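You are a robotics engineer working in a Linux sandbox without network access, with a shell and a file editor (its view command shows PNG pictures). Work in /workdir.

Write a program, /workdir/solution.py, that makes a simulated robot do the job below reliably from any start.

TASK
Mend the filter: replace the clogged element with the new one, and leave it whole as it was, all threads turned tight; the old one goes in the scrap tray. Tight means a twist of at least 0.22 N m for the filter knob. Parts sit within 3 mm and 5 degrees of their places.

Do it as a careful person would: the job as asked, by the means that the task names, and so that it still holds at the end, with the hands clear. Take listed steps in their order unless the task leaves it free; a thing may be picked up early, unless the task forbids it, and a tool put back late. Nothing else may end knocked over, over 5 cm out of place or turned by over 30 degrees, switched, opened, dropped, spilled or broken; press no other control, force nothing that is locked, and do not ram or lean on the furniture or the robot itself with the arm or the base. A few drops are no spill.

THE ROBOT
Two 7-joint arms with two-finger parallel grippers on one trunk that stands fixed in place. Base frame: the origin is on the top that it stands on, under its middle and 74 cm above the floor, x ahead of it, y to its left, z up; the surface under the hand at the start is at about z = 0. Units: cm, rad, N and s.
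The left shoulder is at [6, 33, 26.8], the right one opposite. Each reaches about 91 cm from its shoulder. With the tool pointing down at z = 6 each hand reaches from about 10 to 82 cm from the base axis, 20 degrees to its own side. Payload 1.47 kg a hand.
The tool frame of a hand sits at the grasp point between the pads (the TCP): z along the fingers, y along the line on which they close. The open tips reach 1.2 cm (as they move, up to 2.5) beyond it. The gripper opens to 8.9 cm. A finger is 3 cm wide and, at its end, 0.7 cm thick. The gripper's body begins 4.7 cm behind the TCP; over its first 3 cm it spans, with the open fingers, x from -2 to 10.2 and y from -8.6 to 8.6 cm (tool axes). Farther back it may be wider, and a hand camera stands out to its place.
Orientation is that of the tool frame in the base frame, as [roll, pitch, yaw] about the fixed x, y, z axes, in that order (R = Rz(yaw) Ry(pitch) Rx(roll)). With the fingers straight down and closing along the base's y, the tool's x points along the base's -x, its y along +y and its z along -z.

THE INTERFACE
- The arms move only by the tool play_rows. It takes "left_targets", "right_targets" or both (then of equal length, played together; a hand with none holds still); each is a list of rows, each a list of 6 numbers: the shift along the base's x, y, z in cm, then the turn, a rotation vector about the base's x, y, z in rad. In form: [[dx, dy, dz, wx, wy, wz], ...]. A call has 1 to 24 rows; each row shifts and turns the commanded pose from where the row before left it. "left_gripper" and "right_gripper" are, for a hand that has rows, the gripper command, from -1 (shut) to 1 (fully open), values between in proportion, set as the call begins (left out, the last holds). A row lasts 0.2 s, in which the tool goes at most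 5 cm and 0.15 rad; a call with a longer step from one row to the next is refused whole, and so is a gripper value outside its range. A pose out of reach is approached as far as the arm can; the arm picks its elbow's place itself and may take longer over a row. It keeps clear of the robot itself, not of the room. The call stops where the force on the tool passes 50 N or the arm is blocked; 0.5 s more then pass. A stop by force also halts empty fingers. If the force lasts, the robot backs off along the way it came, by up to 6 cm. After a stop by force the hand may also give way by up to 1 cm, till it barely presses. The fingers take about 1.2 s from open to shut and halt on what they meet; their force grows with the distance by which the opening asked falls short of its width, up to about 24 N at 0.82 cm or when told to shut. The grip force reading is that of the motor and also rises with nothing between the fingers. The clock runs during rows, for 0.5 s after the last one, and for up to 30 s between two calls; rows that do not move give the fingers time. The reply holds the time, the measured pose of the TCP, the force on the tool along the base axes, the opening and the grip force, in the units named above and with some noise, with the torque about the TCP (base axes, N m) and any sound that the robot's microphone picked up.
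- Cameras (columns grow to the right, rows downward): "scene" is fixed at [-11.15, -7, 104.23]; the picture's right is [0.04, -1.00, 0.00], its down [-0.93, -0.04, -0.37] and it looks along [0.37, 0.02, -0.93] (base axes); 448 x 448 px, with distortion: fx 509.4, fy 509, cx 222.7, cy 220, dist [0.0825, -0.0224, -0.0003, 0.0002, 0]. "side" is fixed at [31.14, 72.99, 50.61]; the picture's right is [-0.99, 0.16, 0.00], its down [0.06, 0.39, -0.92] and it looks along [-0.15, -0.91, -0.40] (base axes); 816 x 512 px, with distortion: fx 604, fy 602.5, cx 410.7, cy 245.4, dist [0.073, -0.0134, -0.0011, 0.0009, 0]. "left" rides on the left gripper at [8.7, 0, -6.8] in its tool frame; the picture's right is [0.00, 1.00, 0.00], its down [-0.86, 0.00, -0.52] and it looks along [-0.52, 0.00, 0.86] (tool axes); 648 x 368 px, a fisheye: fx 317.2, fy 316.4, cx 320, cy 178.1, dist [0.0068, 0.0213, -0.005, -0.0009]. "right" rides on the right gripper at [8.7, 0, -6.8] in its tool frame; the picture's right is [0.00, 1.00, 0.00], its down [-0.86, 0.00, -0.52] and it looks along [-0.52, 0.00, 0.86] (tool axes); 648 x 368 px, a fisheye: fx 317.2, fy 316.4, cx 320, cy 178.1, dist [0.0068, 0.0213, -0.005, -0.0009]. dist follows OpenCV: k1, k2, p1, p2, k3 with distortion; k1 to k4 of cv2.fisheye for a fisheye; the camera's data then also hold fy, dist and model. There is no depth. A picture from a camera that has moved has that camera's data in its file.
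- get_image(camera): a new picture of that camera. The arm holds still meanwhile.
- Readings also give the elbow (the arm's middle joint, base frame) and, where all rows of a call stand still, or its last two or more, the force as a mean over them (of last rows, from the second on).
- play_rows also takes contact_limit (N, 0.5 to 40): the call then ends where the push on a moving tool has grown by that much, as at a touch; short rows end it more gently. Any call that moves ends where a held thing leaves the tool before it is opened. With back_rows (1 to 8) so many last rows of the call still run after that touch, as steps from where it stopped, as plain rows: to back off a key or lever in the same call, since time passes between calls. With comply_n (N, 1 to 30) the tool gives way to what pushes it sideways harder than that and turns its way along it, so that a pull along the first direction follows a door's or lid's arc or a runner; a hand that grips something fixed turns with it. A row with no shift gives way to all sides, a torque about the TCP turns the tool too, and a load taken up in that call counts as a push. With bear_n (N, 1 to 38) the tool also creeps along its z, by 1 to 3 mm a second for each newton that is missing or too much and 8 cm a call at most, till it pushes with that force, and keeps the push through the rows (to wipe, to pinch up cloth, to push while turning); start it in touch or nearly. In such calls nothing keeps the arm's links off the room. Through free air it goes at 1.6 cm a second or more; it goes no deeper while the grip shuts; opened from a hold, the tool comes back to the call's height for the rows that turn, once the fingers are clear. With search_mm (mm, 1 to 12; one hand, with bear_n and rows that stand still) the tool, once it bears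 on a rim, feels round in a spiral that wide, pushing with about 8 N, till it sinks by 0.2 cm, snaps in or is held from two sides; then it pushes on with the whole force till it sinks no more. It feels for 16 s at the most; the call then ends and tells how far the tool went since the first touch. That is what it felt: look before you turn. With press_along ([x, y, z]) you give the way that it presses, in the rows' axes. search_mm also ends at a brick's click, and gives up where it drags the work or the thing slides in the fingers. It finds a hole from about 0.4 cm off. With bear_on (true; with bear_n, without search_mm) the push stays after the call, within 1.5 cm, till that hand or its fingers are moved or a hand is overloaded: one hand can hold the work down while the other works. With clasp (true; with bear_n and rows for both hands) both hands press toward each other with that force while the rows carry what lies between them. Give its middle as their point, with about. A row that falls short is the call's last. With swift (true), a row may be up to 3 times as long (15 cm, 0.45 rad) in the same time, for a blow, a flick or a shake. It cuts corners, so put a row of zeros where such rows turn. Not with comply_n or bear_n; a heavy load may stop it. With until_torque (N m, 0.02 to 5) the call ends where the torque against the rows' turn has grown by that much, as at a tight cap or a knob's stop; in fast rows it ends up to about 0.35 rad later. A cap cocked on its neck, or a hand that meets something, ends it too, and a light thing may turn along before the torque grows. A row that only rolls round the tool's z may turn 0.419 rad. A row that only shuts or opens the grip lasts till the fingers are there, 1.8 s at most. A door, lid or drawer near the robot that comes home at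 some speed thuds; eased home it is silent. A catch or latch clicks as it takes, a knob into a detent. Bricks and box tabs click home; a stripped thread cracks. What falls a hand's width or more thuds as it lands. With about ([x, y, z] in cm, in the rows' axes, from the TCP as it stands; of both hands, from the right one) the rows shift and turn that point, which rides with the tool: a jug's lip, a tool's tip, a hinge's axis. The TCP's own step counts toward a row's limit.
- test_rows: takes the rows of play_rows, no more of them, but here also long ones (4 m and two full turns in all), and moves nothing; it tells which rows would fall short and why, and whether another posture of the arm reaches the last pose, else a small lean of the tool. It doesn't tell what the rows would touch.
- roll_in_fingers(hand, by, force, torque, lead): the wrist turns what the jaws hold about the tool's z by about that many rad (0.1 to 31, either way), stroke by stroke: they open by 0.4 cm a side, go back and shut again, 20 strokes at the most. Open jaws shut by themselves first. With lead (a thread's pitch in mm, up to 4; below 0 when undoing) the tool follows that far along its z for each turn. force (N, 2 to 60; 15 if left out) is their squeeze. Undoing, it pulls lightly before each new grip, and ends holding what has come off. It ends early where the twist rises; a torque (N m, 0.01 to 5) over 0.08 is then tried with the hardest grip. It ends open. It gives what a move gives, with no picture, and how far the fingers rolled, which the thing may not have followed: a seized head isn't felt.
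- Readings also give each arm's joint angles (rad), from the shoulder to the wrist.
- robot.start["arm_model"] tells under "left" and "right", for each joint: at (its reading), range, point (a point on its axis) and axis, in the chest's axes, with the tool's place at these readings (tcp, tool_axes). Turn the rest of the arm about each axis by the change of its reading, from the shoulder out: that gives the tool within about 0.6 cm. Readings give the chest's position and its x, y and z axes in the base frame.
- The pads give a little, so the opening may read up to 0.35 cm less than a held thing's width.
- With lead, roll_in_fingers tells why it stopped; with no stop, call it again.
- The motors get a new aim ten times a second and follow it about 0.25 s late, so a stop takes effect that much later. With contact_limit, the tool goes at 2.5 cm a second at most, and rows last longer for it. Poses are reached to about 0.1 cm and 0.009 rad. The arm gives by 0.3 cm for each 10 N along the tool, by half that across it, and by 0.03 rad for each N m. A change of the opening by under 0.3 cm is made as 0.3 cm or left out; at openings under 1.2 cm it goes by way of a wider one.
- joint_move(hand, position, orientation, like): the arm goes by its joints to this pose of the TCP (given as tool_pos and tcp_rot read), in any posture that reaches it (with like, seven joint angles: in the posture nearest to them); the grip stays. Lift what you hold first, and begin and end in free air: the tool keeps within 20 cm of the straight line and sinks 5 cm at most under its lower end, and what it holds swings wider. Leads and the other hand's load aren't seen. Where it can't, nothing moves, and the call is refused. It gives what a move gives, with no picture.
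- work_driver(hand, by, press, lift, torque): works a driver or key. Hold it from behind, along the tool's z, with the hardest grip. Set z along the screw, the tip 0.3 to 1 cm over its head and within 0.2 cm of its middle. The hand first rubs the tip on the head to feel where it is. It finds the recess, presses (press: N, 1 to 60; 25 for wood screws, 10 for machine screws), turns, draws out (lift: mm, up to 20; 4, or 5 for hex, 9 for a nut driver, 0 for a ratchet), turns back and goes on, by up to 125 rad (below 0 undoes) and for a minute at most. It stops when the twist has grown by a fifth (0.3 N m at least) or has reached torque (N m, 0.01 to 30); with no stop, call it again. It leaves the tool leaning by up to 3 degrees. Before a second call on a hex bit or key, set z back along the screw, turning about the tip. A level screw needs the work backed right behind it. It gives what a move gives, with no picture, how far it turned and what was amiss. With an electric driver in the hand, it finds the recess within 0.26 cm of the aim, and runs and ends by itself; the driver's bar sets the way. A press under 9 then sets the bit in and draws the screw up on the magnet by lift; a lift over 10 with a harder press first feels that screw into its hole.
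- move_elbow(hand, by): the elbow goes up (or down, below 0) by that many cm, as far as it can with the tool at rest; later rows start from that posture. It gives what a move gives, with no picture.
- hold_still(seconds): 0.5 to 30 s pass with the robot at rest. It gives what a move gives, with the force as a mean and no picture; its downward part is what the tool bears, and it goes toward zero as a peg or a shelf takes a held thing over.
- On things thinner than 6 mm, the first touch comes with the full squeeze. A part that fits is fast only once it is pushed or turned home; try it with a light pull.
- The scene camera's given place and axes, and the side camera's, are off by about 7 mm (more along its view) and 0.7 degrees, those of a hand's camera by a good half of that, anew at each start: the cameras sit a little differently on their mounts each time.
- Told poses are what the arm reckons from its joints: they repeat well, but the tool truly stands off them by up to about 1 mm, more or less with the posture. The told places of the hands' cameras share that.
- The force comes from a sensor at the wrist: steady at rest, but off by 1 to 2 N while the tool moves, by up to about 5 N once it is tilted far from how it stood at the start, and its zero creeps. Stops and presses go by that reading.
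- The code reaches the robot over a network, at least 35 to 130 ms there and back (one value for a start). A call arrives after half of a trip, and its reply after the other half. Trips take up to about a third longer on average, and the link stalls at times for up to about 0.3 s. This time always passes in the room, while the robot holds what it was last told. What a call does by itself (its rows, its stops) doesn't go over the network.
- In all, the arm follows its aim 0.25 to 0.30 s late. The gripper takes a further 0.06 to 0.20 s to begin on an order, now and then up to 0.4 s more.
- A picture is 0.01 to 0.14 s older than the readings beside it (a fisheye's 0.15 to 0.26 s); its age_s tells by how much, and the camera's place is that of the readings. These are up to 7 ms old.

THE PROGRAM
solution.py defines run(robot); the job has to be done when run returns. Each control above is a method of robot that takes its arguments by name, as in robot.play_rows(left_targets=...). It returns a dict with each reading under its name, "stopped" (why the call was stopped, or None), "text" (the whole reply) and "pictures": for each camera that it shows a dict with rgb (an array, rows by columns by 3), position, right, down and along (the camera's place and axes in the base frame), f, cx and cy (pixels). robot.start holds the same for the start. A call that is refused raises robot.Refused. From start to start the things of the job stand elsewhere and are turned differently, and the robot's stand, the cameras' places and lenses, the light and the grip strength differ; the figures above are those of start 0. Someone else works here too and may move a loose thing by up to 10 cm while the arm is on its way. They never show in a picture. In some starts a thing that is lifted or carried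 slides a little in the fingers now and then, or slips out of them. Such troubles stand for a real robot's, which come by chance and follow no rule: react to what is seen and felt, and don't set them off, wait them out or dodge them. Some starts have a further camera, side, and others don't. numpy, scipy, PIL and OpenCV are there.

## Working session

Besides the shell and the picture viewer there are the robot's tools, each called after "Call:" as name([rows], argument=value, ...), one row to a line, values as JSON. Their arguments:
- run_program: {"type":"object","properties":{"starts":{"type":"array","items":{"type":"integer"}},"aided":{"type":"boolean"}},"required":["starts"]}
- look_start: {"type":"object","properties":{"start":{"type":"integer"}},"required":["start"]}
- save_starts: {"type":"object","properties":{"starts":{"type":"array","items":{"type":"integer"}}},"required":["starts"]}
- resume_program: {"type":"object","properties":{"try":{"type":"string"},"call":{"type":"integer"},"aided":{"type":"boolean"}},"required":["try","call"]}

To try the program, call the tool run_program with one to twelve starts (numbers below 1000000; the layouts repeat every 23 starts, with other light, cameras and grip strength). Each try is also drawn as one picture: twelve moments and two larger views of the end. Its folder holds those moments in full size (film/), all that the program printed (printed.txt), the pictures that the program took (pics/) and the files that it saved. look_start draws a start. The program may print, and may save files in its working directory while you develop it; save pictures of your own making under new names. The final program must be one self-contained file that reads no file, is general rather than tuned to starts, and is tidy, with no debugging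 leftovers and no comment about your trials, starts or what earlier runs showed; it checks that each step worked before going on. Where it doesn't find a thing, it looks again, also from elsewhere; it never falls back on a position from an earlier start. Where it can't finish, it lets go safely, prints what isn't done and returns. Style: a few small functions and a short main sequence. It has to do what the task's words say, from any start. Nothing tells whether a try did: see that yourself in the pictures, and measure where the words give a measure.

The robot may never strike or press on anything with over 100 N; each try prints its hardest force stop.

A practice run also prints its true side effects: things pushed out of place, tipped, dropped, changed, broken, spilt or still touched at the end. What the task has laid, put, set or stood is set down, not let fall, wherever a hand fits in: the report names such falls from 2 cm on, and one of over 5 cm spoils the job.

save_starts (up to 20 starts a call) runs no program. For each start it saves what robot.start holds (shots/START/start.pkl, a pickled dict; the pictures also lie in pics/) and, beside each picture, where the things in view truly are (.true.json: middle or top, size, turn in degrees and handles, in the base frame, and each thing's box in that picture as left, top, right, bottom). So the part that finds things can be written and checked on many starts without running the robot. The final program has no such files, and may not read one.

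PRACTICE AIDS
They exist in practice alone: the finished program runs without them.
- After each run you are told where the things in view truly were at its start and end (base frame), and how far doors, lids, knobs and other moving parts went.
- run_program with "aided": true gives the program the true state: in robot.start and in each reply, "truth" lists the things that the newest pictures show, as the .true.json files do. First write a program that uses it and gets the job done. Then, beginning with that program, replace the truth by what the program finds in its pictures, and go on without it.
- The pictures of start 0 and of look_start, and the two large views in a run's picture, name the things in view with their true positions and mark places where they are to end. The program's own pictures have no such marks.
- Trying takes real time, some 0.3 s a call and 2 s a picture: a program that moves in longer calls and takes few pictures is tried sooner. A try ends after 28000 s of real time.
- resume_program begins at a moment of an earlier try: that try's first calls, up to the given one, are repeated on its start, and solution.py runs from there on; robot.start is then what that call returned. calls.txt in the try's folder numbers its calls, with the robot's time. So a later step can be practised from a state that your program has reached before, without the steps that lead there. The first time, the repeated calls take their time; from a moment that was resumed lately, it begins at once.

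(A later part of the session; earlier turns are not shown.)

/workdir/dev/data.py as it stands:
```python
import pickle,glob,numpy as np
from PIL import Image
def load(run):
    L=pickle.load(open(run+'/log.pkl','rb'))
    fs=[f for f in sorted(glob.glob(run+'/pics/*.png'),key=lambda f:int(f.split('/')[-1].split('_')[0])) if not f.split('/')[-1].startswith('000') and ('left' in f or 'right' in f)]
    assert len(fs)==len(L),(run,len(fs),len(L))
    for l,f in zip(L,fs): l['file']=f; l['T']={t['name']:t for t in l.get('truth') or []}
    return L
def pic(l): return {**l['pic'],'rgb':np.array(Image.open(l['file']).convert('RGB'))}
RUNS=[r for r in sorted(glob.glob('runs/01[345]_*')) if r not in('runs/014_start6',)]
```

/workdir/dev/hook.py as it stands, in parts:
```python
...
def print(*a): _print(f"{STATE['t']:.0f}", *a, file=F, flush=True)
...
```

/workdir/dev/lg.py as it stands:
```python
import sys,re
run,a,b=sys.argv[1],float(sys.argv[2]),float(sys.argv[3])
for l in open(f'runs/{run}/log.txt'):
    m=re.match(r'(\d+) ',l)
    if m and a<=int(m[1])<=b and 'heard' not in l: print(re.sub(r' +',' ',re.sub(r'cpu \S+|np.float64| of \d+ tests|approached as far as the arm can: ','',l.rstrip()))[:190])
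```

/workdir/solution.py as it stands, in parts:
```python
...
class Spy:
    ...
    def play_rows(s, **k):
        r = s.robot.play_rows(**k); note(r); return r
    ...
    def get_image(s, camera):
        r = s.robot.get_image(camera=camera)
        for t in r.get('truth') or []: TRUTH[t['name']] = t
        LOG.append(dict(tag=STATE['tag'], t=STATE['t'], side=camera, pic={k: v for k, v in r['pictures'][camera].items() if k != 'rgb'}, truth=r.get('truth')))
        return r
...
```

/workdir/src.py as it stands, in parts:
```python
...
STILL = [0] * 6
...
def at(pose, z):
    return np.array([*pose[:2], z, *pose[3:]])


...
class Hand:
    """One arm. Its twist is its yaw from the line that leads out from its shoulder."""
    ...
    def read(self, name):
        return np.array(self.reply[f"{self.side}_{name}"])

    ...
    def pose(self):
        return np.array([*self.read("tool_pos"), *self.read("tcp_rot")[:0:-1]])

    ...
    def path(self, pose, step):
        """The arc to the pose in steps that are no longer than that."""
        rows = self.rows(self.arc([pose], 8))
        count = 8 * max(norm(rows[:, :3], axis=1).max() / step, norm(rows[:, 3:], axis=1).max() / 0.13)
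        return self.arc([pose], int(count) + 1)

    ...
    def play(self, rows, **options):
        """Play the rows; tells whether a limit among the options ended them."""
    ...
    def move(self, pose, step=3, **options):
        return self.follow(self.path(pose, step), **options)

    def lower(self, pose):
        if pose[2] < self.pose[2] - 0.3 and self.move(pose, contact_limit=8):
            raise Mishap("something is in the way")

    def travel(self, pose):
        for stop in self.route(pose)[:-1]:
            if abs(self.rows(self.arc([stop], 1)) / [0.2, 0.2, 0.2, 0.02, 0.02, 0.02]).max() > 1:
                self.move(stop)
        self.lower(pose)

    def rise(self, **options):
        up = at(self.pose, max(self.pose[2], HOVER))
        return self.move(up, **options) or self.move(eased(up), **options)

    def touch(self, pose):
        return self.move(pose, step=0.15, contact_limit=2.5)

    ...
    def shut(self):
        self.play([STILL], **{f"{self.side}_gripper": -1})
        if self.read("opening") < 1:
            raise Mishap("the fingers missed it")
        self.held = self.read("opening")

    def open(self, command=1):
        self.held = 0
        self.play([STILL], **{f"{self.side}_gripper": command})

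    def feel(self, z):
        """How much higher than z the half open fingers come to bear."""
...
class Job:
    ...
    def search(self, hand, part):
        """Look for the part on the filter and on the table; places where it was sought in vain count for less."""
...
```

```bash
cd /workdir; grep "The \|Stopped\|excess [0-9]*\.[3-9]\|excess -\?[1-9]\|False" runs/030*/log.txt | grep -v "pull False" | cut -c10-140 | sed 's/.log.txt//' | awk '!/start66/ || n++<5'; grep -h pull runs/030_start6[24]/log.txt | cut -c1-150; python dev/lg.py 030_start66 455 720 | grep -v "out of reach"
```

```text
start53:203 The knob: it is held fast.
start53:227 The knob: it is no longer where it was.
start62:233 The hood: it slipped out of the fingers.
start62:534 The hood: it is no longer where it was.
start62:582 The hood: it slipped out of the fingers.
start63:194 The knob: it is held fast.
start63:547 The plate: it slipped out of the fingers.
start63:646 The hood: it slipped out of the fingers.
start63:699 The hood: it slipped out of the fingers.
start66:205 The knob: it is held fast.
start66:561 The plate: it is no longer where it was.
start66:622 The plate: it slipped out of the fingers.
start66:669 The plate: something is in the way.
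start66:716 The plate: the fingers missed it.
start67:526 The hood: it is no longer where it was.
start69:365 The old element: the arm fell short.
start70:537 feel 11.0 excess 0.89 
start70:566 feel 11.0 excess 0.88 
start70:605 feel 11.0 excess 0.85 
start70:615 fit hood False 
start71:378 The new element: something is in the way.
start71:592 The hood: it slipped out of the fingers.
start72:391 The old element: the arm fell short.
start72:444 The old element: the arm fell short.
start72:496 The old element: the arm fell short.
start72:548 The old element: the arm fell short.
start72:600 The old element: the arm fell short.
start72:652 The old element: the arm fell short.
start72:704 The old element: the arm fell short.
start72:756 The old element: the arm fell short.
start72:859 The new element: it slipped out of the fingers.
62 pull False [(0.0, -1.5), (0.0, -6.6), (0.0, -0.2)]
74 pull False [(0.0, -6.6), (0.0, -1.0)]
87 pull False [(0.0, -6.4), (-0.01, -0.8)]
101 pull False [(0.0, -1.9), (0.0, -4.6), (0.0, 0.1)]
114 pull False [(0.0, -1.2), (0.0, -6.2), (0.0, 1.2)]
128 pull False [(0.0, -2.3), (0.0, -7.4), (0.0, 0.0)]
141 pull False [(0.0, -2.7), (0.01, -7.8), (0.0, -0.3)]
154 pull False [(0.0, -5.6), (0.0, -3.4)]
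166 pull False [(0.0, -5.5), (0.0, -1.0)]
179 pull False [(0.0, -3.2), (0.0, -8.2), (0.0, -0.7)]
192 pull False [(0.0, -2.3), (0.0, -7.3), (0.0, 0.3)]
206 pull True [(0.16, 0.2), (0.35, -0.2), (0.0, -0.2)]
760 pull False [(0.0, -2.9), (0.0, -6.2), (0.0, -0.9)]
62 pull False [(0.0, -3.0), (0.0, -5.1), (0.0, 0.0)]
76 pull False [(0.0, -1.6), (0.0, -9.4), (0.0, -0.7)]
92 pull False [(0.0, -2.1), (0.0, -4.0), (0.0, -7.5), (0.0, 1.9)]
106 pull False [(0.0, -1.8), (0.0, -4.4), (0.0, 0.0)]
120 pull False [(0.0, -3.7), (0.0, -6.2), (0.0, 1.3)]
134 pull False [(0.0, -3.8), (0.0, -7.6), (0.0, -2.1)]
147 pull False [(0.0, -5.4), (0.0, -3.3)]
161 pull False [(0.0, -4.3), (0.0, -2.1)]
175 pull False [(0.0, -2.1), (0.0, -7.2), (0.0, 0.4)]
189 pull False [(0.0, -3.7), (0.0, -8.8), (0.0, -1.5)]
202 pull True [(0.23, 0.1), (0.31, 0.1), (0.05, 0.1)]
589 pull False [(0.0, -2.3), (0.0, -4.7), (0.0, 0.1)]
464 touch True z 5.76 to 1.50
469 put_in_tray old element True [ 30.96 -32.51 23.97 -0. -0. ] truth [31.0, -32.5, 3.2] yaw -154.0 tilt 0 tray [30.8, -33.0, 1.8]
491 search new element [27.56 28.25 0. 0. 0. 0. ] mid [27.56 28.25 2.75] truth [27.5, 28.2, 2.8] yaw -5.0 tilt 0 
491 choose [27.56 28.25 5.4 5.11 0. ] twist -0.96 8
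498 confirm new element [27.57 28.05 0. 0. 0. 0. ] shift [ 0.01 -0.2 0. ] truth [27.5, 28.2, 2.8] yaw -5.0 tilt 0
506 confirm new element [27.52 28.26 0. 0. 0. 0. ] shift [-0.05 0.21 0. ] truth [27.5, 28.2, 2.8] yaw -5.0 tilt 0
509 take new element True held 5.59 at [27.59 28.26 5.39 -1.18 -0.01]
509 choose [27.34 0.07 8.8 5.3 0. ] twist 0.01 1
514 carry z [16 16 16 16 16 16 16 16 16 16 16 16 16 16 18 21 21 21 21]
537 touch True z 8.81 to 7.60
544 touch True z 11.27 to 10.20
549 feel 8.9 excess 0.07
549 fit new element True
549 choose [34. 38. 2.9 6.68 0. ] twist 0.22 2
552 confirm plate [33.98 38.08 0. 1.96 0. 0. ] shift [-0.02 0.08 0. ] truth [34.0, 38.0, 0.8] yaw -11.0 tilt 0
561 The plate: it is no longer where it was.
585 search plate [42.68 40.31 0. 0. 0. 0. ] mid [42.68 40.31 0.8 ] truth [42.7, 40.1, 0.8] yaw -9.0 tilt 0 
585 choose [42.68 40.31 2.9 3.14 0. ] twist 2.94 7
599 confirm plate [42.79 39.97 0. 0. 0. 0. ] shift [ 0.11 -0.34 0. ] truth [42.7, 40.1, 0.8] yaw -9.0 tilt 0
608 confirm plate [42.59 40.22 0. 0. 0. 0. ] shift [-0.2 0.26 0. ] truth [42.7, 40.1, 0.8] yaw -9.0 tilt 0
611 take plate True held 2.16 at [42.59 40.11 2.87 -3.14 -0. ]
611 choose [27.34 0.07 11.8 5.3 0. ] twist 0.01 1
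617 carry z [15 18 21 21 21 21 21 21 21 21 21 21 21 21 21 21 21 21 21 21 21 21 21 21 21 21 21 21 21 21 21 18 18]
622 The plate: it slipped out of the fingers.
646 search plate [32.02 8.84 1.6 0. 3.14 0. ] mid [32.02 8.84 0.8 ] truth [32.0, 8.8, 0.8] yaw -10.0 tilt 180 
646 choose [32.02 8.84 2.9 1.37 -0.5 ] twist 2.12 8
660 confirm plate [31.91 9.03 1.6 0. 3.14 0. ] shift [-0.12 0.2 0. ] truth [32.0, 8.8, 0.8] yaw -10.0 tilt 180
669 The plate: something is in the way.
693 search plate [27.42 0.01 8.9 0. 0. 0. ] mid [27.42 0.01 9.7 ] truth [32.0, 8.8, 0.8] yaw -10.0 tilt 180 
693 choose [27.34 0.07 11.8 0.39 0. ] twist 1.39 7
716 The plate: the fingers missed it.
```

```bash
cd /workdir && for s in 53 63 66; do grep -B3 -A2 "held fast" runs/030_start$s/log.txt | cut -c1-170; done; python dev/lg.py 030_start70 480 700 | grep -v "out of reach\|carry z\|pull"; python dev/lg.py 030_start72 330 460 | grep -v "pull";  python dev/lg.py 030_start71 345 440 | grep -v "pull"
```

```text
202 pull True [(0.09, -0.2), (0.27, -0.1), (0.49, -0.1), (-0.09, -1.6)]
202 take knob True held 1.32 at [22.29 -0.01 16.95  0.46  0.01] 
202 choose [28.   18.    3.8   5.11  0.  ] twist -0.58 of 1440 tests 1 
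203 The knob: it is held fast.
204    >> ['left hand out of reach, approached as far as the arm can: row 1']
207 choose [28.   18.    3.8   0.79  0.  ] twist 1.38 of 1440 tests 2 
193 pull True [(0.19, -0.3), (0.29, -0.4), (0.45, -0.5), (0.01, -1.1)]
193 take knob True held 1.32 at [32.28 10.01 17.    0.85  0.01] 
193 choose [36.   44.    3.8   0.79  0.  ] twist 0.43 of 1856 tests 1 
194 The knob: it is held fast.
195    >> ['left hand out of reach, approached as far as the arm can: row 1']
219 search knob [32.03 10.22 12.5   5.56  0.    0.  ] mid [32.03 10.22 14.  ] truth [32.3, 10.0, 14.6] yaw 49.0 tilt 0 cpu 9.1
203 pull True [(0.1, -0.3), (0.29, -0.3), (0.39, -0.3), (-0.1, -1.8)]
203 take knob True held 1.27 at [27.28 -0.01 17.    0.58  0.  ] 
203 choose [34.   18.    3.8   5.11  0.  ] twist -0.69 of 2304 tests 1 
205 The knob: it is held fast.
206    >> ['left hand out of reach, approached as far as the arm can: row 1']
230 search knob [27.09  0.35 12.5   2.23  0.    0.  ] mid [27.09  0.35 14.  ] truth [27.3, 0.0, 14.6] yaw -147.0 tilt 0 cpu 10.0
482 confirm hood [30.19 21.91 0. 7.46 0. 0. ] shift [ 0.05 -0.18 0. ] truth [30.2, 21.9, 4.5] yaw -53.0 tilt 0
485 take hood True held 3.49 at [30.21 21.9 10.28 -0.39 -0.01]
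485 choose [32.27 5.08 13.65 5.3 0. ] twist -0.17 1
508 touch True z 14.58 to 12.45
526 >> ['the left tool went since the first touch: [-0.01, -0.15, -0.04]']
532 touch True z 14.19 to 12.30
537 feel 11.0 excess 0.89
537 choose [32.27 5.08 14.54 10.01 0. ] twist -1.75 2
546 take hood True held 3.44 at [32.33 5.07 14.58 -2.56 0. ]
549 touch True z 14.63 to 12.45
555 >> ['the left tool went since the first touch: [0.14, 0.04, 0.0]', 'stopped in row 2 (left hand): it sank and bears again, or is held from two sides; the commanded pose is now th']
561 touch True z 14.18 to 12.30
566 feel 11.0 excess 0.88
566 choose [32.27 5.08 14.53 11.58 0. ] twist -0.17 1
575 take hood True held 3.32 at [32.31 5.05 14.57 -0.99 -0.01]
578 touch True z 14.63 to 12.45
595 >> ['the left tool went since the first touch: [-0.12, 0.02, -0.01]']
601 touch True z 14.15 to 12.30
605 feel 11.0 excess 0.85
605 choose [32.27 5.08 14.5 10.01 0. ] twist -1.75 1
614 take hood True held 3.44 at [32.34 5.1 14.53 -2.56 0. ]
615 fit hood False
620 choose [30. 22. 10.25 5.89 0. ] twist 0.04 1
631 touch True z 10.64 to 1.50
635 choose [30. 22. 10.25 12.17 0. ] twist 0.04 2
635 confirm hood [30.18 21.96 0. 7.46 0. 0. ] shift [ 0.18 -0.04 0. ] truth [30.2, 22.0, 4.5] yaw 45.0 tilt 0
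640 confirm hood [30.22 22. 0. 7.46 0. 0. ] shift [0.04 0.04 0. ] truth [30.2, 22.0, 4.5] yaw 45.0 tilt 0
643 take hood True held 3.32 at [30.27 22. 10.18 -0.39 0.01]
643 choose [32.27 5.08 13.65 5.3 0. ] twist -0.17 1
667 touch True z 14.35 to 12.45
671 >> ['the left tool went since the first touch: [0.03, -0.09, -0.74]', 'stopped in row 2 (left hand): it sank and bears again, or is held from two sides; the commanded pose is now th']
679 touch True z 13.32 to 12.30
683 feel 11.0 excess 0.02
683 fit hood True
683 choose [40. 42. 3.8 6.68 0. ] twist 0.13 2
686 confirm knob [39.99 42.03 0. 1.96 0. 0. ] shift [-0.01 0.03 -0. ] truth [40.1, 42.0, 1.5] yaw 22.0 tilt 0
694 confirm knob [40.06 41.97 0. 1.96 0. 0. ] shift [ 0.07 -0.05 0. ] truth [40.1, 42.0, 1.5] yaw 22.0 tilt 0
697 take knob True held 1.32 at [40.07 41.95 3.83 0.39 -0.01]
336 find_tray [ 25. -28.] [25.8, -28.0, 1.8]
356 calibrate old element [22.33 4.92 6.28] error [ 0.15 -0.26 0.13] [ 0.1 0. -0.01] truth [22.3, 5.0, 6.2] yaw -90.0 tilt 0
356 choose [22.28 5.06 8.8 7.46 0. ] twist 0.01 8
368 take old element True held 5.54 at [22.27 5.03 8.82 1.17 -0. ]
368 choose [ 25. -28. 5.4 0.2 -0. ] twist -0.06 1
374 carry z [21 21 21 21 18 15 13 13 12 15 18 21 21 18 15 12 11 11 11 11 11 11 11]
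391 The old element: the arm fell short.
392 >> ['right hand out of reach, row 1']
399 choose [ 44. -24. 5.4 4.71 0. ] twist -1.80 2
404 carry z [11 11 11 11 11 11 11 11 11 11 11 8 8 7 7]
411 touch True z 5.43 to 1.50
416 choose [ 44. -24. 5.4 11. 0. ] twist -1.80 2
416 confirm old element [ 43.94 -24.07 0. 6.28 0. 0. ] shift [-0.06 -0.07 0. ] truth [43.9, -24.0, 2.8] yaw 113.0 tilt 0
424 confirm old element [ 43.85 -24.11 0. 6.28 0. 0. ] shift [-0.09 -0.03 0. ] truth [43.9, -24.0, 2.8] yaw 113.0 tilt 0
427 take old element True held 5.54 at [ 43.81 -24.12 5.39 -1.57 0. ]
427 choose [ 25. -28. 5.4 0.2 0. ] twist -0.06 1
429 carry z [ 7 7 8 8 11 11 11 11 11 11 11 11 11 11 11]
444 The old element: the arm fell short.
445 >> ['right hand out of reach, row 1']
452 choose [ 44. -24. 5.4 4.71 0. ] twist -1.80 2
457 carry z [11 11 11 11 11 11 11 11 11 11 11 8 8 7 7]
360 search new element [36.47 -1.09 0. 0. 0. 0. ] mid [36.47 -1.09 2.75] truth [35.8, -0.8, 2.8] yaw 97.0 tilt 0 
360 choose [36.47 -1.09 5.4 2.75 0. ] twist -2.69 8
371 confirm new element [35.75 -0.95 0. 0. 0. 0. ] shift [-0.71 0.14 0. ] truth [35.8, -0.8, 2.8] yaw 97.0 tilt 0
378 The new element: something is in the way.
379 >> ['left hand out of reach, row 1']
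406 search new element [40.05 1.87 0. 0. 0. 0. ] mid [40.05 1.87 2.75] truth [39.9, 1.8, 2.8] yaw 99.0 tilt 0 
406 choose [40.05 1.87 5.4 0.2 -0.5 ] twist 0.94 7
414 confirm new element [40.14 1.89 0. 0. 0. 0. ] shift [0.1 0.01 0. ] truth [39.9, 1.8, 2.8] yaw 99.0 tilt 0
422 confirm new element [39.94 1.68 0. 0. 0. 0. ] shift [-0.2 -0.21 0. ] truth [39.9, 1.8, 2.8] yaw 99.0 tilt 0
425 take new element lean -0.50 held 5.62 at [39.95 1.61 5.35 0.2 -0.51]
425 choose [30. 36. 5.4 1.57 -0.5 ] twist 1.45 1
432 carry z [21 21 21 21 21 21 21 21 21 21 21 21 21 21 21 21 21 21 21 18 15 12 9 7]
```

```bash
cd /workdir && cat > dev/fits.py <<'EOF'
import sys,re,glob
H={7.6:('new',8.8),10.6:('plate',11.8),12.45:('hood',13.65)}; R={}
for f in sorted(sum((glob.glob(f'runs/{r}_*/log.txt') for r in sys.argv[1:]),[])):
    cur=None
    for l in open(f):
        m=re.search(r'touch (\w+) z ([\d.]+) to ([\d.]+)',l)
        if m and float(m[3]) in H and cur is None: n,h=H[float(m[3])]; cur=[f'{float(m[2])-h:.2f}']; continue
        m=re.search(r'went since the first touch: \[(.*?)\]',l)
        if m and cur: cur.append('s'+m[1].split(', ')[2])
        m=re.search(r'hop .*',l)
        if m and cur: cur.append(m[0])
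        m=re.search(r'excess (\S+)',l)
        if cur and (m or 'The ' in l): R.setdefault(n,[]).append(' '.join(cur)+(f'>{m[1]}' if m else '>!')); cur=None
for n,v in R.items():
    plain=[x for x in v if re.fullmatch(r'\S+>-?0.[012]\d',x)]
    print(n,len(v),'plain',len(plain),'max',max(float(x.split('>')[0]) for x in plain)); print('   ',' | '.join(x for x in v if x not in plain))
EOF
python dev/fits.py 020 025 027 028 030; grep -n "right hand out of reach" runs/030_start72/log.txt | head -2; awk '$2>=368 && $2<=393' runs/030_start72/calls.txt
```

```text
new 44 plain 31 max 0.22
    0.66 s0.01>0.03 | 0.78 s-0.01>0.06 | 0.76 s-0.51>-0.02 | 0.71 s-0.01>0.16 | 8.99 s-7.52>0.83 | 0.60 s0.0>0.03 | 0.61 s-0.03>0.04 | 0.31 s0.06>0.09 | 0.50 s-0.01>0.10 | 0.68 s-0.03>0.06 | 0.61 s0.04>0.07 | 0.60 s-0.6>0.06 | 0.54 s-0.03>0.08
plate 38 plain 26 max 0.09
    2.58 s-2.57>0.06 | -1.23>-0.97 | 3.94 s-0.01>0.06 | 4.25 s-0.02>0.07 | 0.52 s-0.01>0.10 | 4.16 s-0.01>0.01 | 4.18 s-2.55>0.07 | 0.37 s-0.03>0.05 | 2.77 s-0.01>0.10 | 2.87 s-0.04>0.06 | 4.15 s-0.01>0.07 | 4.32 s-4.27>0.05
hood 60 plain 21 max 0.14
    0.79 s-0.04>0.89 | 0.59 s0.01>0.84 | 0.56 s-0.74>0.03 | 2.52 s-0.07>0.84 | 0.56 s0.03>0.81 | 0.57 s-0.76>0.03 | 0.82 s-0.78>0.05 | 6.04 s-5.29>0.78 | 2.63 s-2.0>0.89 | 0.56 s-0.66>0.02 | 2.37 s-0.06>0.79 | 0.52 s-0.78>0.00 | 0.88 s-0.09>0.77 | 0.61 s-0.02>0.82 | 0.57 s-0.03>0.77 | 0.52 s-0.01>0.76 | 0.57 s0.02>1.05 | 0.57 s-0.01>0.77 | 0.57 s0.01>0.79 | 0.57 s0.03>0.89 | 0.58 s0.04>0.90 | 0.57 s0.0>0.82 | 0.59 s0.0>0.81 | 0.58 s-0.03>0.78 | 0.58 s-0.01>0.80 | 0.56 s0.0>0.75 | 0.57 s0.0>0.78 | 0.57 s-0.01>0.82 | 0.58 s0.02>0.83 | 0.57 s0.01>0.82 | 0.80 s-0.75>0.04 | 0.84 s-0.77>0.03 | 0.83 s-0.76>0.00 | 0.64 s-0.03>0.00 | 0.93 s-0.04>0.89 | 0.98 s0.0>0.88 | 0.98 s-0.01>0.85 |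 0.70 s-0.74>0.02 | 0.67 s-0.04>0.02
36:392    >> ['right hand out of reach, approached as far as the arm can: row 1']
47:445    >> ['right hand out of reach, approached as far as the arm can: row 1']
206 368.1 s test_rows
207 368.2 s test_rows
208 373.7 s play_rows
209 378.7 s play_rows
210 381.3 s play_rows
211 386.8 s play_rows
212 390.7 s play_rows
213 391.6 s move_elbow
```

```bash
cd /workdir && awk '$2>=500 && $2<=527' runs/030_start70/calls.txt; awk '$2>=545 && $2<=573' runs/028_start53/calls.txt; cp src.py solution.py && cat >> solution.py <<'EOF'


def run(robot):
    h = Hand(robot, "right"); h.held = 5.54
    print(robot.start["text"])
    rows = h.rows(h.path(at(h.pose, 1.5), 0.15)); print(len(rows), rows[0])
    for k in (0, 24):
        r = robot.play_rows(right_targets=rows[k:k + 24].tolist(), contact_limit=2.5)
        print("\n".join(l for l in r["text"].split("\n") if not l.startswith(("left", "chest", "truth"))))
EOF
```

```text
286 501.8 s play_rows
287 507.2 s play_rows
288 508.3 s play_rows
289 525.8 s play_rows
309 548.4 s play_rows
310 553.7 s play_rows
311 554.9 s play_rows
312 572.0 s play_rows
```

Call:
resume_program(try="030_start72", call=210)

```text
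start 72: the program ran to its end; ended at 391 s after 2 calls; force stops 0; side effects: lf clogged is still touched; picture: runs/031_start72/film.png
truly, at the start (base frame, cm): new element middle [24.4, 31.2, 2.8], turned -164.0 degrees; hold-down plate middle [22.3, 5.0, 9.7], turned -90.0 degrees; filter hood middle [22.3, 5.0, 7.9], turned -90.0 degrees; filter knob middle [22.3, 5.0, 14.0], turned -90.0 degrees; clogged element middle [22.3, 5.0, 6.2], turned -90.0 degrees; tray top [25.8, -28.0, 0.4], turned -90.0 degrees; leaflet middle [50.8, 8.1, 13.3], turned -94.0 degrees
truly, at the end (base frame, cm): new element middle [24.4, 31.2, 2.8], turned -164.0 degrees; hold-down plate middle [36.1, 28.0, 0.8], turned -179.0 degrees; filter hood middle [30.1, 44.1, 4.5], turned 11.0 degrees; filter knob middle [30.1, 21.9, 1.5], turned 112.0 degrees; clogged element middle [25.0, -28.0, 4.7], turned -146.0 degrees; tray top [25.8, -28.0, 0.4], turned -90.0 degrees; scrap tray middle [25.8, -28.0, 1.8], turned -90.0 degrees; tool box lid middle [55.2, 52.0, 16.7], turned to -0.0 degrees (shut 0.0, open 105.0); tool box middle [55.3, 52.0, 6.2], turned -87.0 degrees; leaflet middle [50.8, 8.1, 13.3], turned -94.0 degrees
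truly, parts that move: tool box lid turns from 0 (shut) to 105 (open) degrees: -0 at the start, -0 to -0 on the way, -0 at the end
t: 381.3
left_tool_pos: [29.92, 43.98, 33.98]
left_tcp_rot: [3.138, 0.005, -0.002]
left_force: [0.1, -0.2, 0.7]
left_torque: [0.04, 0.01, -0.01]
left_opening: 8.88
left_gripper_force: 0.0
left_joint angles: [-0.271, -0.737, -0.103, 2.335, -0.068, 1.546, -0.347]
left_elbow: [-9.42, 29.31, 52.01]
right_tool_pos: [25.0, -28.02, 7.38]
right_tcp_rot: [-3.141, -0.011, 0.192]
right_force: [0.0, -0.6, -0.3]
right_torque: [0.09, 0.02, 0.0]
right_opening: 5.54
right_gripper_force: 25.6
right_joint angles: [0.005, -0.862, 0.415, 3.163, 0.426, 0.831, -0.201]
right_elbow: [-13.1, -31.01, 49.5]
right joints allow a turn about the tool's z of: [0.0, -2.967]
chest position: [-0.0, -0.01, 26.81]
chest axes: [[1.0, 0.0, 0.0], [0.0, 1.0, 0.0], [0.0, 0.0, 1.0]]
40 [ 0.00000000e+00  0.00000000e+00 -1.47000000e-01 -5.81728119e-04
 -1.13084812e-04 -6.51905802e-06]
t: 386.8
right_tool_pos: [25.02, -28.01, 7.41]
right_tcp_rot: [-3.141, -0.011, 0.192]
right_force: [0.0, -0.6, -0.2]
right_torque: [0.09, 0.02, 0.0]
right_opening: 5.54
right_gripper_force: 25.8
right_joint angles: [0.005, -0.862, 0.415, 3.163, 0.424, 0.833, -0.199]
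right_elbow: [-13.1, -31.01, 49.5]
right joints allow a turn about the tool's z of: [0.0, -2.967]
t: 390.7
right_tool_pos: [25.02, -28.01, 7.41]
right_tcp_rot: [-3.141, -0.011, 0.192]
right_force: [0.0, -0.6, -0.3]
right_torque: [0.08, 0.02, 0.01]
right_opening: 5.54
right_gripper_force: 25.1
right_joint angles: [0.005, -0.862, 0.415, 3.163, 0.424, 0.833, -0.199]
right_elbow: [-13.1, -31.01, 49.5]
right joints allow a turn about the tool's z of: [0.0, -2.967]
```

```bash
cd /workdir && python dev/lg.py 030_start66 720 1460 | grep -v "out of reach\|carry z\|confirm" | cut -c1-120 | awk 'NR<=60'; python - <<'EOF'
import sys; sys.path[:0]=['.','dev']
from data import *
L=load('runs/030_start66'); print([(round(l['t']),l['file'][-14:]) for l in L if 640<l['t']<800 and 'confirm' in l['tag']])
EOF
```

```text
739 search plate [32.01 8.9 1.6 0. 3.14 0. ] mid [32.01 8.9 0.8 ] truth [32.0, 8.8, 0.8] yaw -10.0 tilt 180 
739 choose [32.01 8.9 2.9 4.71 -0.5 ] twist -0.82 7
764 The plate: something is in the way.
790 search plate [31.97 8.85 1.6 0. 3.14 0. ] mid [31.97 8.85 0.8 ] truth [32.0, 8.8, 0.8] yaw -10.0 tilt 180 
790 choose [31.97 8.85 2.9 1.37 -0.5 ] twist 2.12 7
814 The plate: something is in the way.
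838 search plate [27.39 -0.01 8.9 0. 0. 0. ] mid [27.39 -0.01 9.7 ] truth [32.0, 8.8, 0.8] yaw -10.0 tilt 180 
838 choose [27.34 0.07 11.8 3.53 0. ] twist -1.75 7
864 The plate: the fingers missed it.
891 search plate [27.46 0.06 8.9 0. 0. 0. ] mid [27.46 0.06 9.7 ] truth [32.0, 8.8, 0.8] yaw -10.0 tilt 180 
891 choose [27.34 0.07 11.8 1.77 0. ] twist 2.76 7
913 The plate: the fingers missed it.
938 search plate [31.98 8.83 1.6 0. 3.14 0. ] mid [31.98 8.83 0.8 ] truth [32.0, 8.8, 0.8] yaw -10.0 tilt 180 
938 choose [31.98 8.83 2.9 4.52 -0.5 ] twist -1.02 7
964 The plate: something is in the way.
990 search plate [27.47 0.01 8.9 0. 0. 0. ] mid [27.47 0.01 9.7 ] truth [32.0, 8.8, 0.8] yaw -10.0 tilt 180 
990 choose [27.34 0.07 11.8 5.3 0. ] twist 0.01 7
1013 The plate: the fingers missed it.
1036 search plate [32.07 8.98 1.6 0. 3.14 0. ] mid [32.07 8.98 0.8 ] truth [32.0, 8.8, 0.8] yaw -10.0 tilt 180 
1036 choose [32.07 8.98 2.9 3.14 0. ] twist -2.40 7
1062 The plate: something is in the way.
1091 search plate [ 7.25 67.53 2.9 4.71 2.38 0. ] mid [ 7.25 67.43 2.79] truth [32.0, 8.8, 0.8] yaw -10.0 tilt 180 
1091 choose [ 7.25 67.43 4.09 5.49 0.5 ] twist -2.33 7
1106 The plate: it is no longer where it was.
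1132 search plate [ 8.63 -25.55 2.65 1.36 2.44 0. ] mid [ 8.65 -25.46 2.53] truth [32.0, 8.8, 0.8] yaw -10.0 tilt 180 
1172 search plate [46.61 67.79 2.24 4.72 2.46 0. ] mid [46.61 67.69 2.12] truth [32.0, 8.8, 0.8] yaw -10.0 tilt 180 
1172 choose [46.61 67.69 3.42 9.43 0.5 ] twist 2.44 103
1186 The plate: it is no longer where it was.
1212 search plate [ 0.42 68.53 2.06 4.72 2.39 0. ] mid [ 0.42 68.43 1.95] truth [32.0, 8.8, 0.8] yaw -10.0 tilt 180 
1212 choose [ 0.42 68.43 3.25 6.09 0.5 ] twist -1.92 12
1225 The plate: it is no longer where it was.
1251 search plate [27.45 0.05 8.9 0. 0. 0. ] mid [27.45 0.05 9.7 ] truth [32.0, 8.8, 0.8] yaw -10.0 tilt 180 
1251 choose [27.34 0.07 11.8 0.39 0. ] twist 1.39 7
1272 The plate: the fingers missed it.
1297 search plate [33.03 70.41 1.94 5.67 2.46 0. ] mid [33.11 70.36 1.82] truth [32.0, 8.8, 0.8] yaw -10.0 tilt 180 
1297 choose [33.11 70.36 3.12 5.67 0. ] twist -1.55 7
1310 The plate: it is no longer where it was.
1338 search plate [14.1 65.49 4.61 4.71 2.39 0. ] mid [14.1 65.39 4.5 ] truth [32.0, 8.8, 0.8] yaw -10.0 tilt 180 
1338 choose [14.1 65.39 5.8 4.71 0. ] twist -2.90 7
1353 The plate: it is no longer where it was.
1379 search plate [16.12 70.39 2.21 4.7 2.3 0. ] mid [16.11 70.27 2.11] truth [32.0, 8.8, 0.8] yaw -10.0 tilt 180 
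1379 choose [16.11 70.27 3.41 4.7 0.5 ] twist -2.89 7
1395 The plate: it is no longer where it was.
1423 search plate [32.06 8.89 1.6 0. 3.14 0. ] mid [32.06 8.89 0.8 ] truth [32.0, 8.8, 0.8] yaw -10.0 tilt 180 
1423 choose [32.06 8.89 2.9 1.37 -0.5 ] twist 2.12 7
1447 The plate: something is in the way.
1447 Stopped: the plate could not be brought to its place. Not done: close filter.
1453 torques [] 0
1453 END 214 MB
[(660, 's/437_left.png'), (754, 's/494_left.png')]
```

```bash
cd /workdir && python - <<'EOF'
from PIL import Image
a=[Image.open(f'runs/030_start66/pics/{n}_left.png').convert('RGB') for n in (437,494)]
im=Image.new('RGB',(1296,368)); im.paste(a[0],(0,0)); im.paste(a[1],(648,0)); im.save('v/a.png')
EOF
```

```text
(no output)
```

View /workdir/v/a.png

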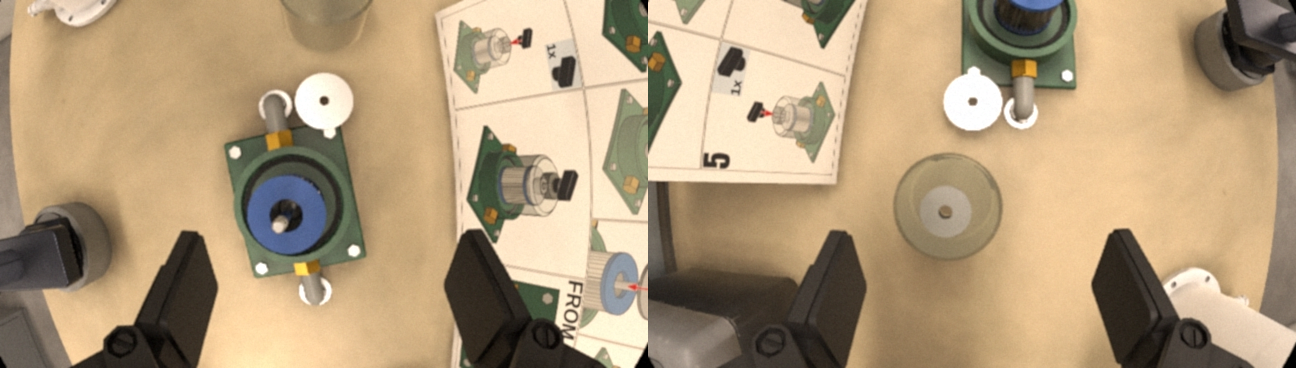

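```bash
cd /workdir && cp src.py solution.py && cat >> solution.py <<'EOF'


def run(robot):
    h = Hand(robot, "left"); h.held = 3.5
    def show(tag):
        print(tag, h.pose.round(2), h.read("force"), [(t["centre"], t["tilt"]) for t in h.reply.get("truth") or [] if "hood" in t["name"]])
    np.set_printoptions(suppress=True)
    show("start"); tilt = 0
    for step in range(1, 25):
        if h.pose[2] < 14.0: break
        aim = 0.014 * step ** 0.5 * np.exp(2.4j * step)
        turn, tilt = aim - tilt, aim
        h.play([[0, 0, 0.5, 0, 0, 0], [0, 0, 0, turn.real, turn.imag, 0]])
        h.play([[0, 0, -0.15, 0, 0, 0]] * 12, contact_limit=2.5)
        show(step)
    print(h.feel(11.0))
EOF
```

```text
(no output)
```

Call:
resume_program(try="030_start70", call=289, aided=true)

```text
start 70: the program ran to its end; ended at 602 s after 56 calls; force stops 0; side effects: none; picture: runs/032_start70/film.png
truly, at the start (base frame, cm): new element middle [31.1, 32.9, 2.8], turned -50.0 degrees; hold-down plate middle [32.3, 5.0, 9.7], turned -90.0 degrees; filter hood middle [32.3, 5.0, 7.9], turned -90.0 degrees; filter knob middle [32.3, 5.0, 14.0], turned -90.0 degrees; clogged element middle [32.3, 5.0, 6.2], turned -90.0 degrees; tray top [35.8, -28.0, 0.4], turned -90.0 degrees; leaflet middle [55.3, 3.8, 13.3], turned -94.0 degrees; scrap tray middle [35.8, -28.0, 1.8], turned -90.0 degrees
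truly, at the end (base frame, cm): new element middle [32.3, 5.1, 6.2], turned 167.0 degrees; hold-down plate middle [32.4, 5.0, 9.7], turned -79.0 degrees; filter hood middle [32.0, 5.3, 8.6], turned -84.0 degrees; filter knob middle [40.1, 42.0, 1.5], turned 22.0 degrees; clogged element middle [36.0, -27.5, 3.2], turned -131.0 degrees; tray top [35.8, -28.0, 0.4], turned -90.0 degrees; leaflet middle [55.3, 3.8, 13.3], turned -94.0 degrees; scrap tray middle [35.8, -28.0, 1.8], turned -90.0 degrees
truly, parts that move: tool box lid turns from 0 (shut) to 105 (open) degrees: -0 at the start, -0 to -0 on the way, -0 at the end
start [32.36  4.82 14.37 -1.05  0.01] [ 0.1 10.3  6.5] [([32.1, 5.1, 8.7], 4)]
1 [32.32  4.77 14.46 -1.05  0.01] [ 0.1 -0.5 -0.9] [([32.1, 5.1, 8.7], 4)]
2 [32.38  4.76 14.38 -1.05  0.01] [-0.3 -0.2  0.1] [([32.3, 5.2, 8.7], 3)]
3 [32.34  4.79 14.37 -1.05  0.04] [ 0.1 -0.3  0.1] [([32.0, 5.2, 8.7], 5)]
4 [32.37  4.81 14.42 -1.05 -0.01] [0.2 0.2 0.3] [([32.2, 5.0, 8.7], 2)]
5 [32.33  4.73 14.37 -1.05  0.04] [ 0.  -0.4  0.2] [([32.2, 5.3, 8.7], 5)]
6 [32.38  4.76 14.44 -1.05  0.03] [0.2 0.4 0.4] [([32.0, 5.1, 8.7], 4)]
7 [32.34  4.8  14.38 -1.05 -0.02] [-0.3  0.4  0. ] [([32.3, 5.1, 8.6], 2)]
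8 [32.38  4.73 14.35 -1.05  0.05] [ 0.3 -0.4 -0.7] [([32.1, 5.3, 8.7], 6)]
9 [32.35  4.82 14.43 -1.06 -0.01] [0.1 0.4 0.4] [([32.1, 5.0, 8.7], 3)]
10 [32.39  4.79 14.41 -1.05  0.01] [-0.5 -0.3  0.3] [([32.4, 5.2, 8.7], 4)]
11 [32.41  4.78 14.71 -1.06  0.05] [ 1.6 -0.7 -1.7] [([32.0, 5.2, 9.0], 6)]
12 [32.37  4.82 15.23 -1.06 -0.03] [-0.1  0.3 -1.1] [([32.3, 4.9, 9.5], 1)]
13 [32.36  4.72 14.37 -1.05  0.06] [ 0.3 -0.3  0.4] [([32.2, 5.4, 8.7], 6)]
14 [32.39  4.83 14.68 -1.06  0.01] [ 1.2  0.6 -1.6] [([32.0, 5.0, 9.0], 4)]
15 [32.36  4.78 14.44 -1.06 -0.01] [-0.5  0.2  0.4] [([32.5, 5.1, 8.7], 3)]
16 [32.42  4.74 14.44 -1.06  0.07] [ 1.6 -1.4 -1.7] [([32.0, 5.3, 8.7], 7)]
17 [32.32  4.88 14.81 -1.06 -0.03] [ 0.7  0.9 -1.1] [([32.1, 4.9, 9.1], 2)]
18 [32.33  4.77 14.38 -1.06  0.03] [-0.4 -0.1  0.2] [([32.4, 5.4, 8.7], 5)]
19 [32.46  4.82 14.63 -1.06  0.04] [ 1.6 -0.3 -1.4] [([31.9, 5.1, 8.9], 6)]
20 [32.31  4.81 14.4  -1.06 -0.04] [-0.6  0.2  0. ] [([32.4, 5.0, 8.7], 1)]
21 [32.36  4.69 14.57 -1.06  0.07] [ 0.2 -1.  -1. ] [([32.2, 5.4, 8.9], 7)]
22 [32.44  4.84 14.87 -1.07 -0.01] [ 1.4  2.  -0.8] [([32.0, 4.9, 9.2], 4)]
23 [32.32  4.77 14.43 -1.07 -0.  ] [-0.7  0.1  0.4] [([32.5, 5.2, 8.7], 4)]
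24 [32.46  4.74 14.42 -1.07  0.07] [ 3.1 -1.5 -1.2] [([31.9, 5.3, 8.7], 7)]
0.7999999999999998
```

Call:
resume_program(try="028_start53", call=312, aided=true)

```text
start 53: the program ran to its end; ended at 646 s after 56 calls; force stops 0; side effects: none; picture: runs/033_start53/film.png
truly, at the start (base frame, cm): new element middle [28.4, 35.0, 2.8], turned -42.0 degrees; hold-down plate middle [22.3, 0.0, 9.7], turned -90.0 degrees; filter hood middle [22.3, 0.0, 7.9], turned -90.0 degrees; filter knob middle [22.3, 0.0, 14.0], turned -90.0 degrees; clogged element middle [22.3, 0.0, 6.2], turned -90.0 degrees; tray top [25.8, -33.0, 0.4], turned -90.0 degrees; leaflet middle [51.3, -3.0, 13.3], turned -83.0 degrees; scrap tray middle [25.8, -33.0, 1.8], turned -90.0 degrees; tool box lid middle [55.2, 47.0, 16.7], turned to -0.0 degrees (shut 0.0, open 105.0)
truly, at the end (base frame, cm): new element middle [22.3, 0.0, 6.2], turned -53.0 degrees; hold-down plate middle [22.3, 0.0, 9.7], turned -79.0 degrees; filter hood middle [22.3, 0.1, 8.6], turned 129.0 degrees; filter knob middle [28.0, 18.0, 1.5], turned 113.0 degrees; clogged element middle [25.9, -32.5, 3.2], turned -158.0 degrees; tray top [25.8, -33.0, 0.4], turned -90.0 degrees; leaflet middle [51.3, -3.0, 13.3], turned -83.0 degrees; scrap tray middle [25.8, -33.0, 1.8], turned -90.0 degrees
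truly, parts that move: tool box lid turns from 0 (shut) to 105 (open) degrees: -0 at the start, -0 to -0 on the way, -0 at the end
start [22.36 -0.12 14.43 -1.17  0.01] [ 0.5 -0.5  4. ] [([22.2, 0.2, 8.6], 3)]
1 [22.31 -0.05 14.46 -1.17  0.  ] [-0.5  0.   0.5] [([22.1, 0.2, 8.7], 3)]
2 [22.28 -0.11 14.47 -1.17  0.  ] [-0.2 -0.2  0.7] [([22.2, 0.2, 8.7], 3)]
3 [22.37 -0.15 14.87 -1.17  0.03] [ 0.  -0.5 -0.8] [([22.1, 0.3, 9.1], 5)]
4 [22.31 -0.09 14.51 -1.17 -0.02] [-0.4  0.2  0.3] [([22.1, 0.1, 8.7], 2)]
5 [22.29 -0.14 15.   -1.17  0.03] [-0.5 -1.1 -1. ] [([22.2, 0.3, 9.2], 5)]
6 [22.39 -0.08 15.33 -1.17  0.02] [ 0.7 -0.8 -1.2] [([22.0, 0.2, 9.6], 4)]
7 [22.32 -0.11 14.45 -1.17 -0.01] [-0.6 -0.1  0.5] [([22.3, 0.2, 8.6], 3)]
8 [22.34 -0.18 14.94 -1.17  0.04] [ 0.4 -2.3 -0.7] [([22.1, 0.3, 9.2], 5)]
9 [22.34 -0.07 14.5  -1.17 -0.01] [-0.1  0.1  1. ] [([22.0, 0.1, 8.7], 3)]
10 [22.28 -0.11 14.44 -1.17  0.01] [-0.6 -0.4  0.8] [([22.3, 0.3, 8.6], 4)]
11 [22.45 -0.11 14.44 -1.17  0.03] [ 2.  -2.5 -0.4] [([22.0, 0.3, 8.7], 5)]
12 [22.35 -0.09 14.47 -1.17 -0.04] [-0.6 -0.7  0.2] [([22.2, 0.0, 8.6], 2)]
13 [22.35 -0.2  14.7  -1.18  0.05] [-0.5 -2.7 -0.4] [([22.2, 0.4, 8.9], 6)]
14 [22.4  -0.08 14.96 -1.18  0.  ] [ 2.4 -1.  -1. ] [([22.0, 0.1, 9.2], 5)]
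15 [22.3  -0.07 14.62 -1.18 -0.02] [-1.  -0.4 -0.8] [([22.4, 0.3, 8.8], 3)]
16 [22.43 -0.2  15.06 -1.18  0.06] [ 1.8 -2.5 -1.1] [([22.0, 0.3, 9.3], 6)]
17 [22.32 -0.06 14.5  -1.17 -0.04] [-0.7 -0.1  0.7] [([22.1, -0.1, 8.7], 2)]
18 [22.25 -0.18 14.68 -1.18  0.03] [-0.8 -3.5 -1.4] [([22.3, 0.4, 8.9], 5)]
19 [22.45 -0.1  15.02 -1.18  0.03] [ 2.2 -2.  -1.5] [([22.0, 0.2, 9.2], 5)]
20 [22.3  -0.07 14.48 -1.18 -0.04] [-0.9  0.2  0.8] [([22.4, 0.0, 8.7], 1)]
21 [22.41 -0.25 14.71 -1.18  0.07] [-0.1 -2.4 -0.5] [([22.2, 0.4, 8.9], 6)]
22 [22.39  0.03 15.05 -1.18 -0.02] [ 1.   0.2 -1.1] [([22.0, 0.0, 9.2], 3)]
23 [22.27 -0.12 15.01 -1.18  0.  ] [-0.8 -0.9 -0.5] [([22.5, 0.2, 9.2], 4)]
24 [22.43 -0.15 15.39 -1.18  0.05] [ 1.7 -2.5 -0.9] [([22.0, 0.3, 9.6], 5)]
0.7399999999999993
```

```bash
cd /workdir && awk '$2>=480 && $2<=550' runs/030_start70/calls.txt | tr '\n' ';'; cp src.py solution.py && cat >> solution.py <<'EOF'


def run(robot):
    h = Hand(robot, "left"); h.held = 3.5
    np.set_printoptions(suppress=True)
    def show(tag):
        r = robot.get_image(camera="left")
        print(tag, h.pose.round(2), h.read("tcp_rot"), h.read("force"), h.read("torque"), [(t["centre"], t["tilt"]) for t in r.get("truth") or [] if "hood" in t["name"]])
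    show("start")
    h.lower(at(h.pose, 15.3)); show("above")
    h.touch(at(h.pose, 12.45)); show("touch")
    h.play([STILL] * 2, bear_n=5, search_mm=6); show("searched")
    h.open(); show("open")
    yaw = h.pose[3]
    h.rise(); h.travel(np.array([32.27, 5.08, 14.54, yaw + pi / 2, 0])); show("turned")
    h.shut(); show("shut")
    h.move(at(h.pose, 15.5)); show("lifted")
EOF
```

```text
277 482.2 s play_rows;278 482.3 s get_image;279 483.2 s play_rows;280 485.0 s play_rows;281 485.1 s test_rows;282 485.2 s test_rows;283 488.3 s play_rows;284 490.9 s play_rows;285 496.4 s play_rows;286 501.8 s play_rows;287 507.2 s play_rows;288 508.3 s play_rows;289 525.8 s play_rows;290 528.3 s play_rows;291 529.1 s play_rows;292 530.7 s play_rows;293 532.4 s play_rows;294 533.2 s play_rows;295 534.8 s play_rows;296 536.0 s play_rows;297 536.8 s play_rows;298 536.9 s test_rows;299 540.0 s play_rows;300 543.1 s play_rows;301 544.0 s play_rows;302 545.8 s play_rows;303 546.6 s play_rows;304 548.9 s play_rows;
```

Call:
resume_program(try="030_start70", call=285, aided=true)

```text
start 70: the program ran to its end; ended at 526 s after 18 calls; force stops 0; side effects: lf hood is still touched; picture: runs/034_start70/film.png
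truly, at the start (base frame, cm): new element middle [31.1, 32.9, 2.8], turned -50.0 degrees; hold-down plate middle [32.3, 5.0, 9.7], turned -90.0 degrees; filter hood middle [32.3, 5.0, 7.9], turned -90.0 degrees; filter knob middle [32.3, 5.0, 14.0], turned -90.0 degrees; clogged element middle [32.3, 5.0, 6.2], turned -90.0 degrees; tray top [35.8, -28.0, 0.4], turned -90.0 degrees; leaflet middle [55.3, 3.8, 13.3], turned -94.0 degrees; scrap tray middle [35.8, -28.0, 1.8], turned -90.0 degrees
truly, at the end (base frame, cm): new element middle [32.3, 5.1, 6.2], turned 167.0 degrees; hold-down plate middle [32.4, 5.0, 9.7], turned -79.0 degrees; filter hood middle [32.2, 5.2, 9.5], turned -86.0 degrees; filter knob middle [40.1, 42.0, 1.5], turned 22.0 degrees; clogged element middle [36.0, -27.5, 3.2], turned -131.0 degrees; tray top [35.8, -28.0, 0.4], turned -90.0 degrees; leaflet middle [55.3, 3.8, 13.3], turned -94.0 degrees; scrap tray middle [35.8, -28.0, 1.8], turned -90.0 degrees
truly, parts that move: tool box lid turns from 0 (shut) to 105 (open) degrees: -0 at the start, -0 to -0 on the way, -0 at the end
start [32.28  5.1  21.89 -0.98  0.  ] [-3.14   0.002 -0.984] [ 0.1 -0.4 -0.9] [0.06 0.03 0.01] [([32.2, 5.2, 16.1], 0)]
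above [32.28  5.06 15.35 -0.98  0.  ] [-3.14   0.002 -0.984] [ 0.3 -0.6 -0.9] [0.01 0.01 0.02] [([32.3, 5.2, 9.6], 0)]
touch [32.29  5.02 14.43 -0.98  0.  ] [-3.14   0.002 -0.984] [ 0.1 -0.7  0. ] [ 0.02  0.   -0.01] [([32.2, 5.1, 8.7], 1)]
searched [32.3   4.9  14.39 -1.   -0.01] [-3.136 -0.007 -1.002] [ 0.6 -0.5  1. ] [0.03 0.01 0.02] [([32.2, 5.1, 8.6], 2)]
open [32.28  4.91 14.36 -1.   -0.  ] [-3.136 -0.005 -1.002] [-0.1 -0.3  0. ] [0.05 0.   0.  ] [([32.2, 5.1, 8.6], 3)]
turned [32.31  5.13 14.57  0.57  0.  ] [3.138 0.005 0.57 ] [ 0.2  0.  -0.1] [0.01 0.03 0.01] [([32.2, 5.1, 8.6], 3)]
shut [32.3   5.08 14.59  0.57  0.  ] [3.135 0.005 0.57 ] [ 0.4 -1.   0.9] [ 0.01  0.   -0.01] [([32.2, 5.2, 8.6], 2)]
lifted [32.26  5.09 15.46  0.57  0.  ] [3.14  0.    0.571] [ 0.7 -1.4 -1.4] [ 0.   -0.02  0.  ] [([32.2, 5.2, 9.5], 2)]
```

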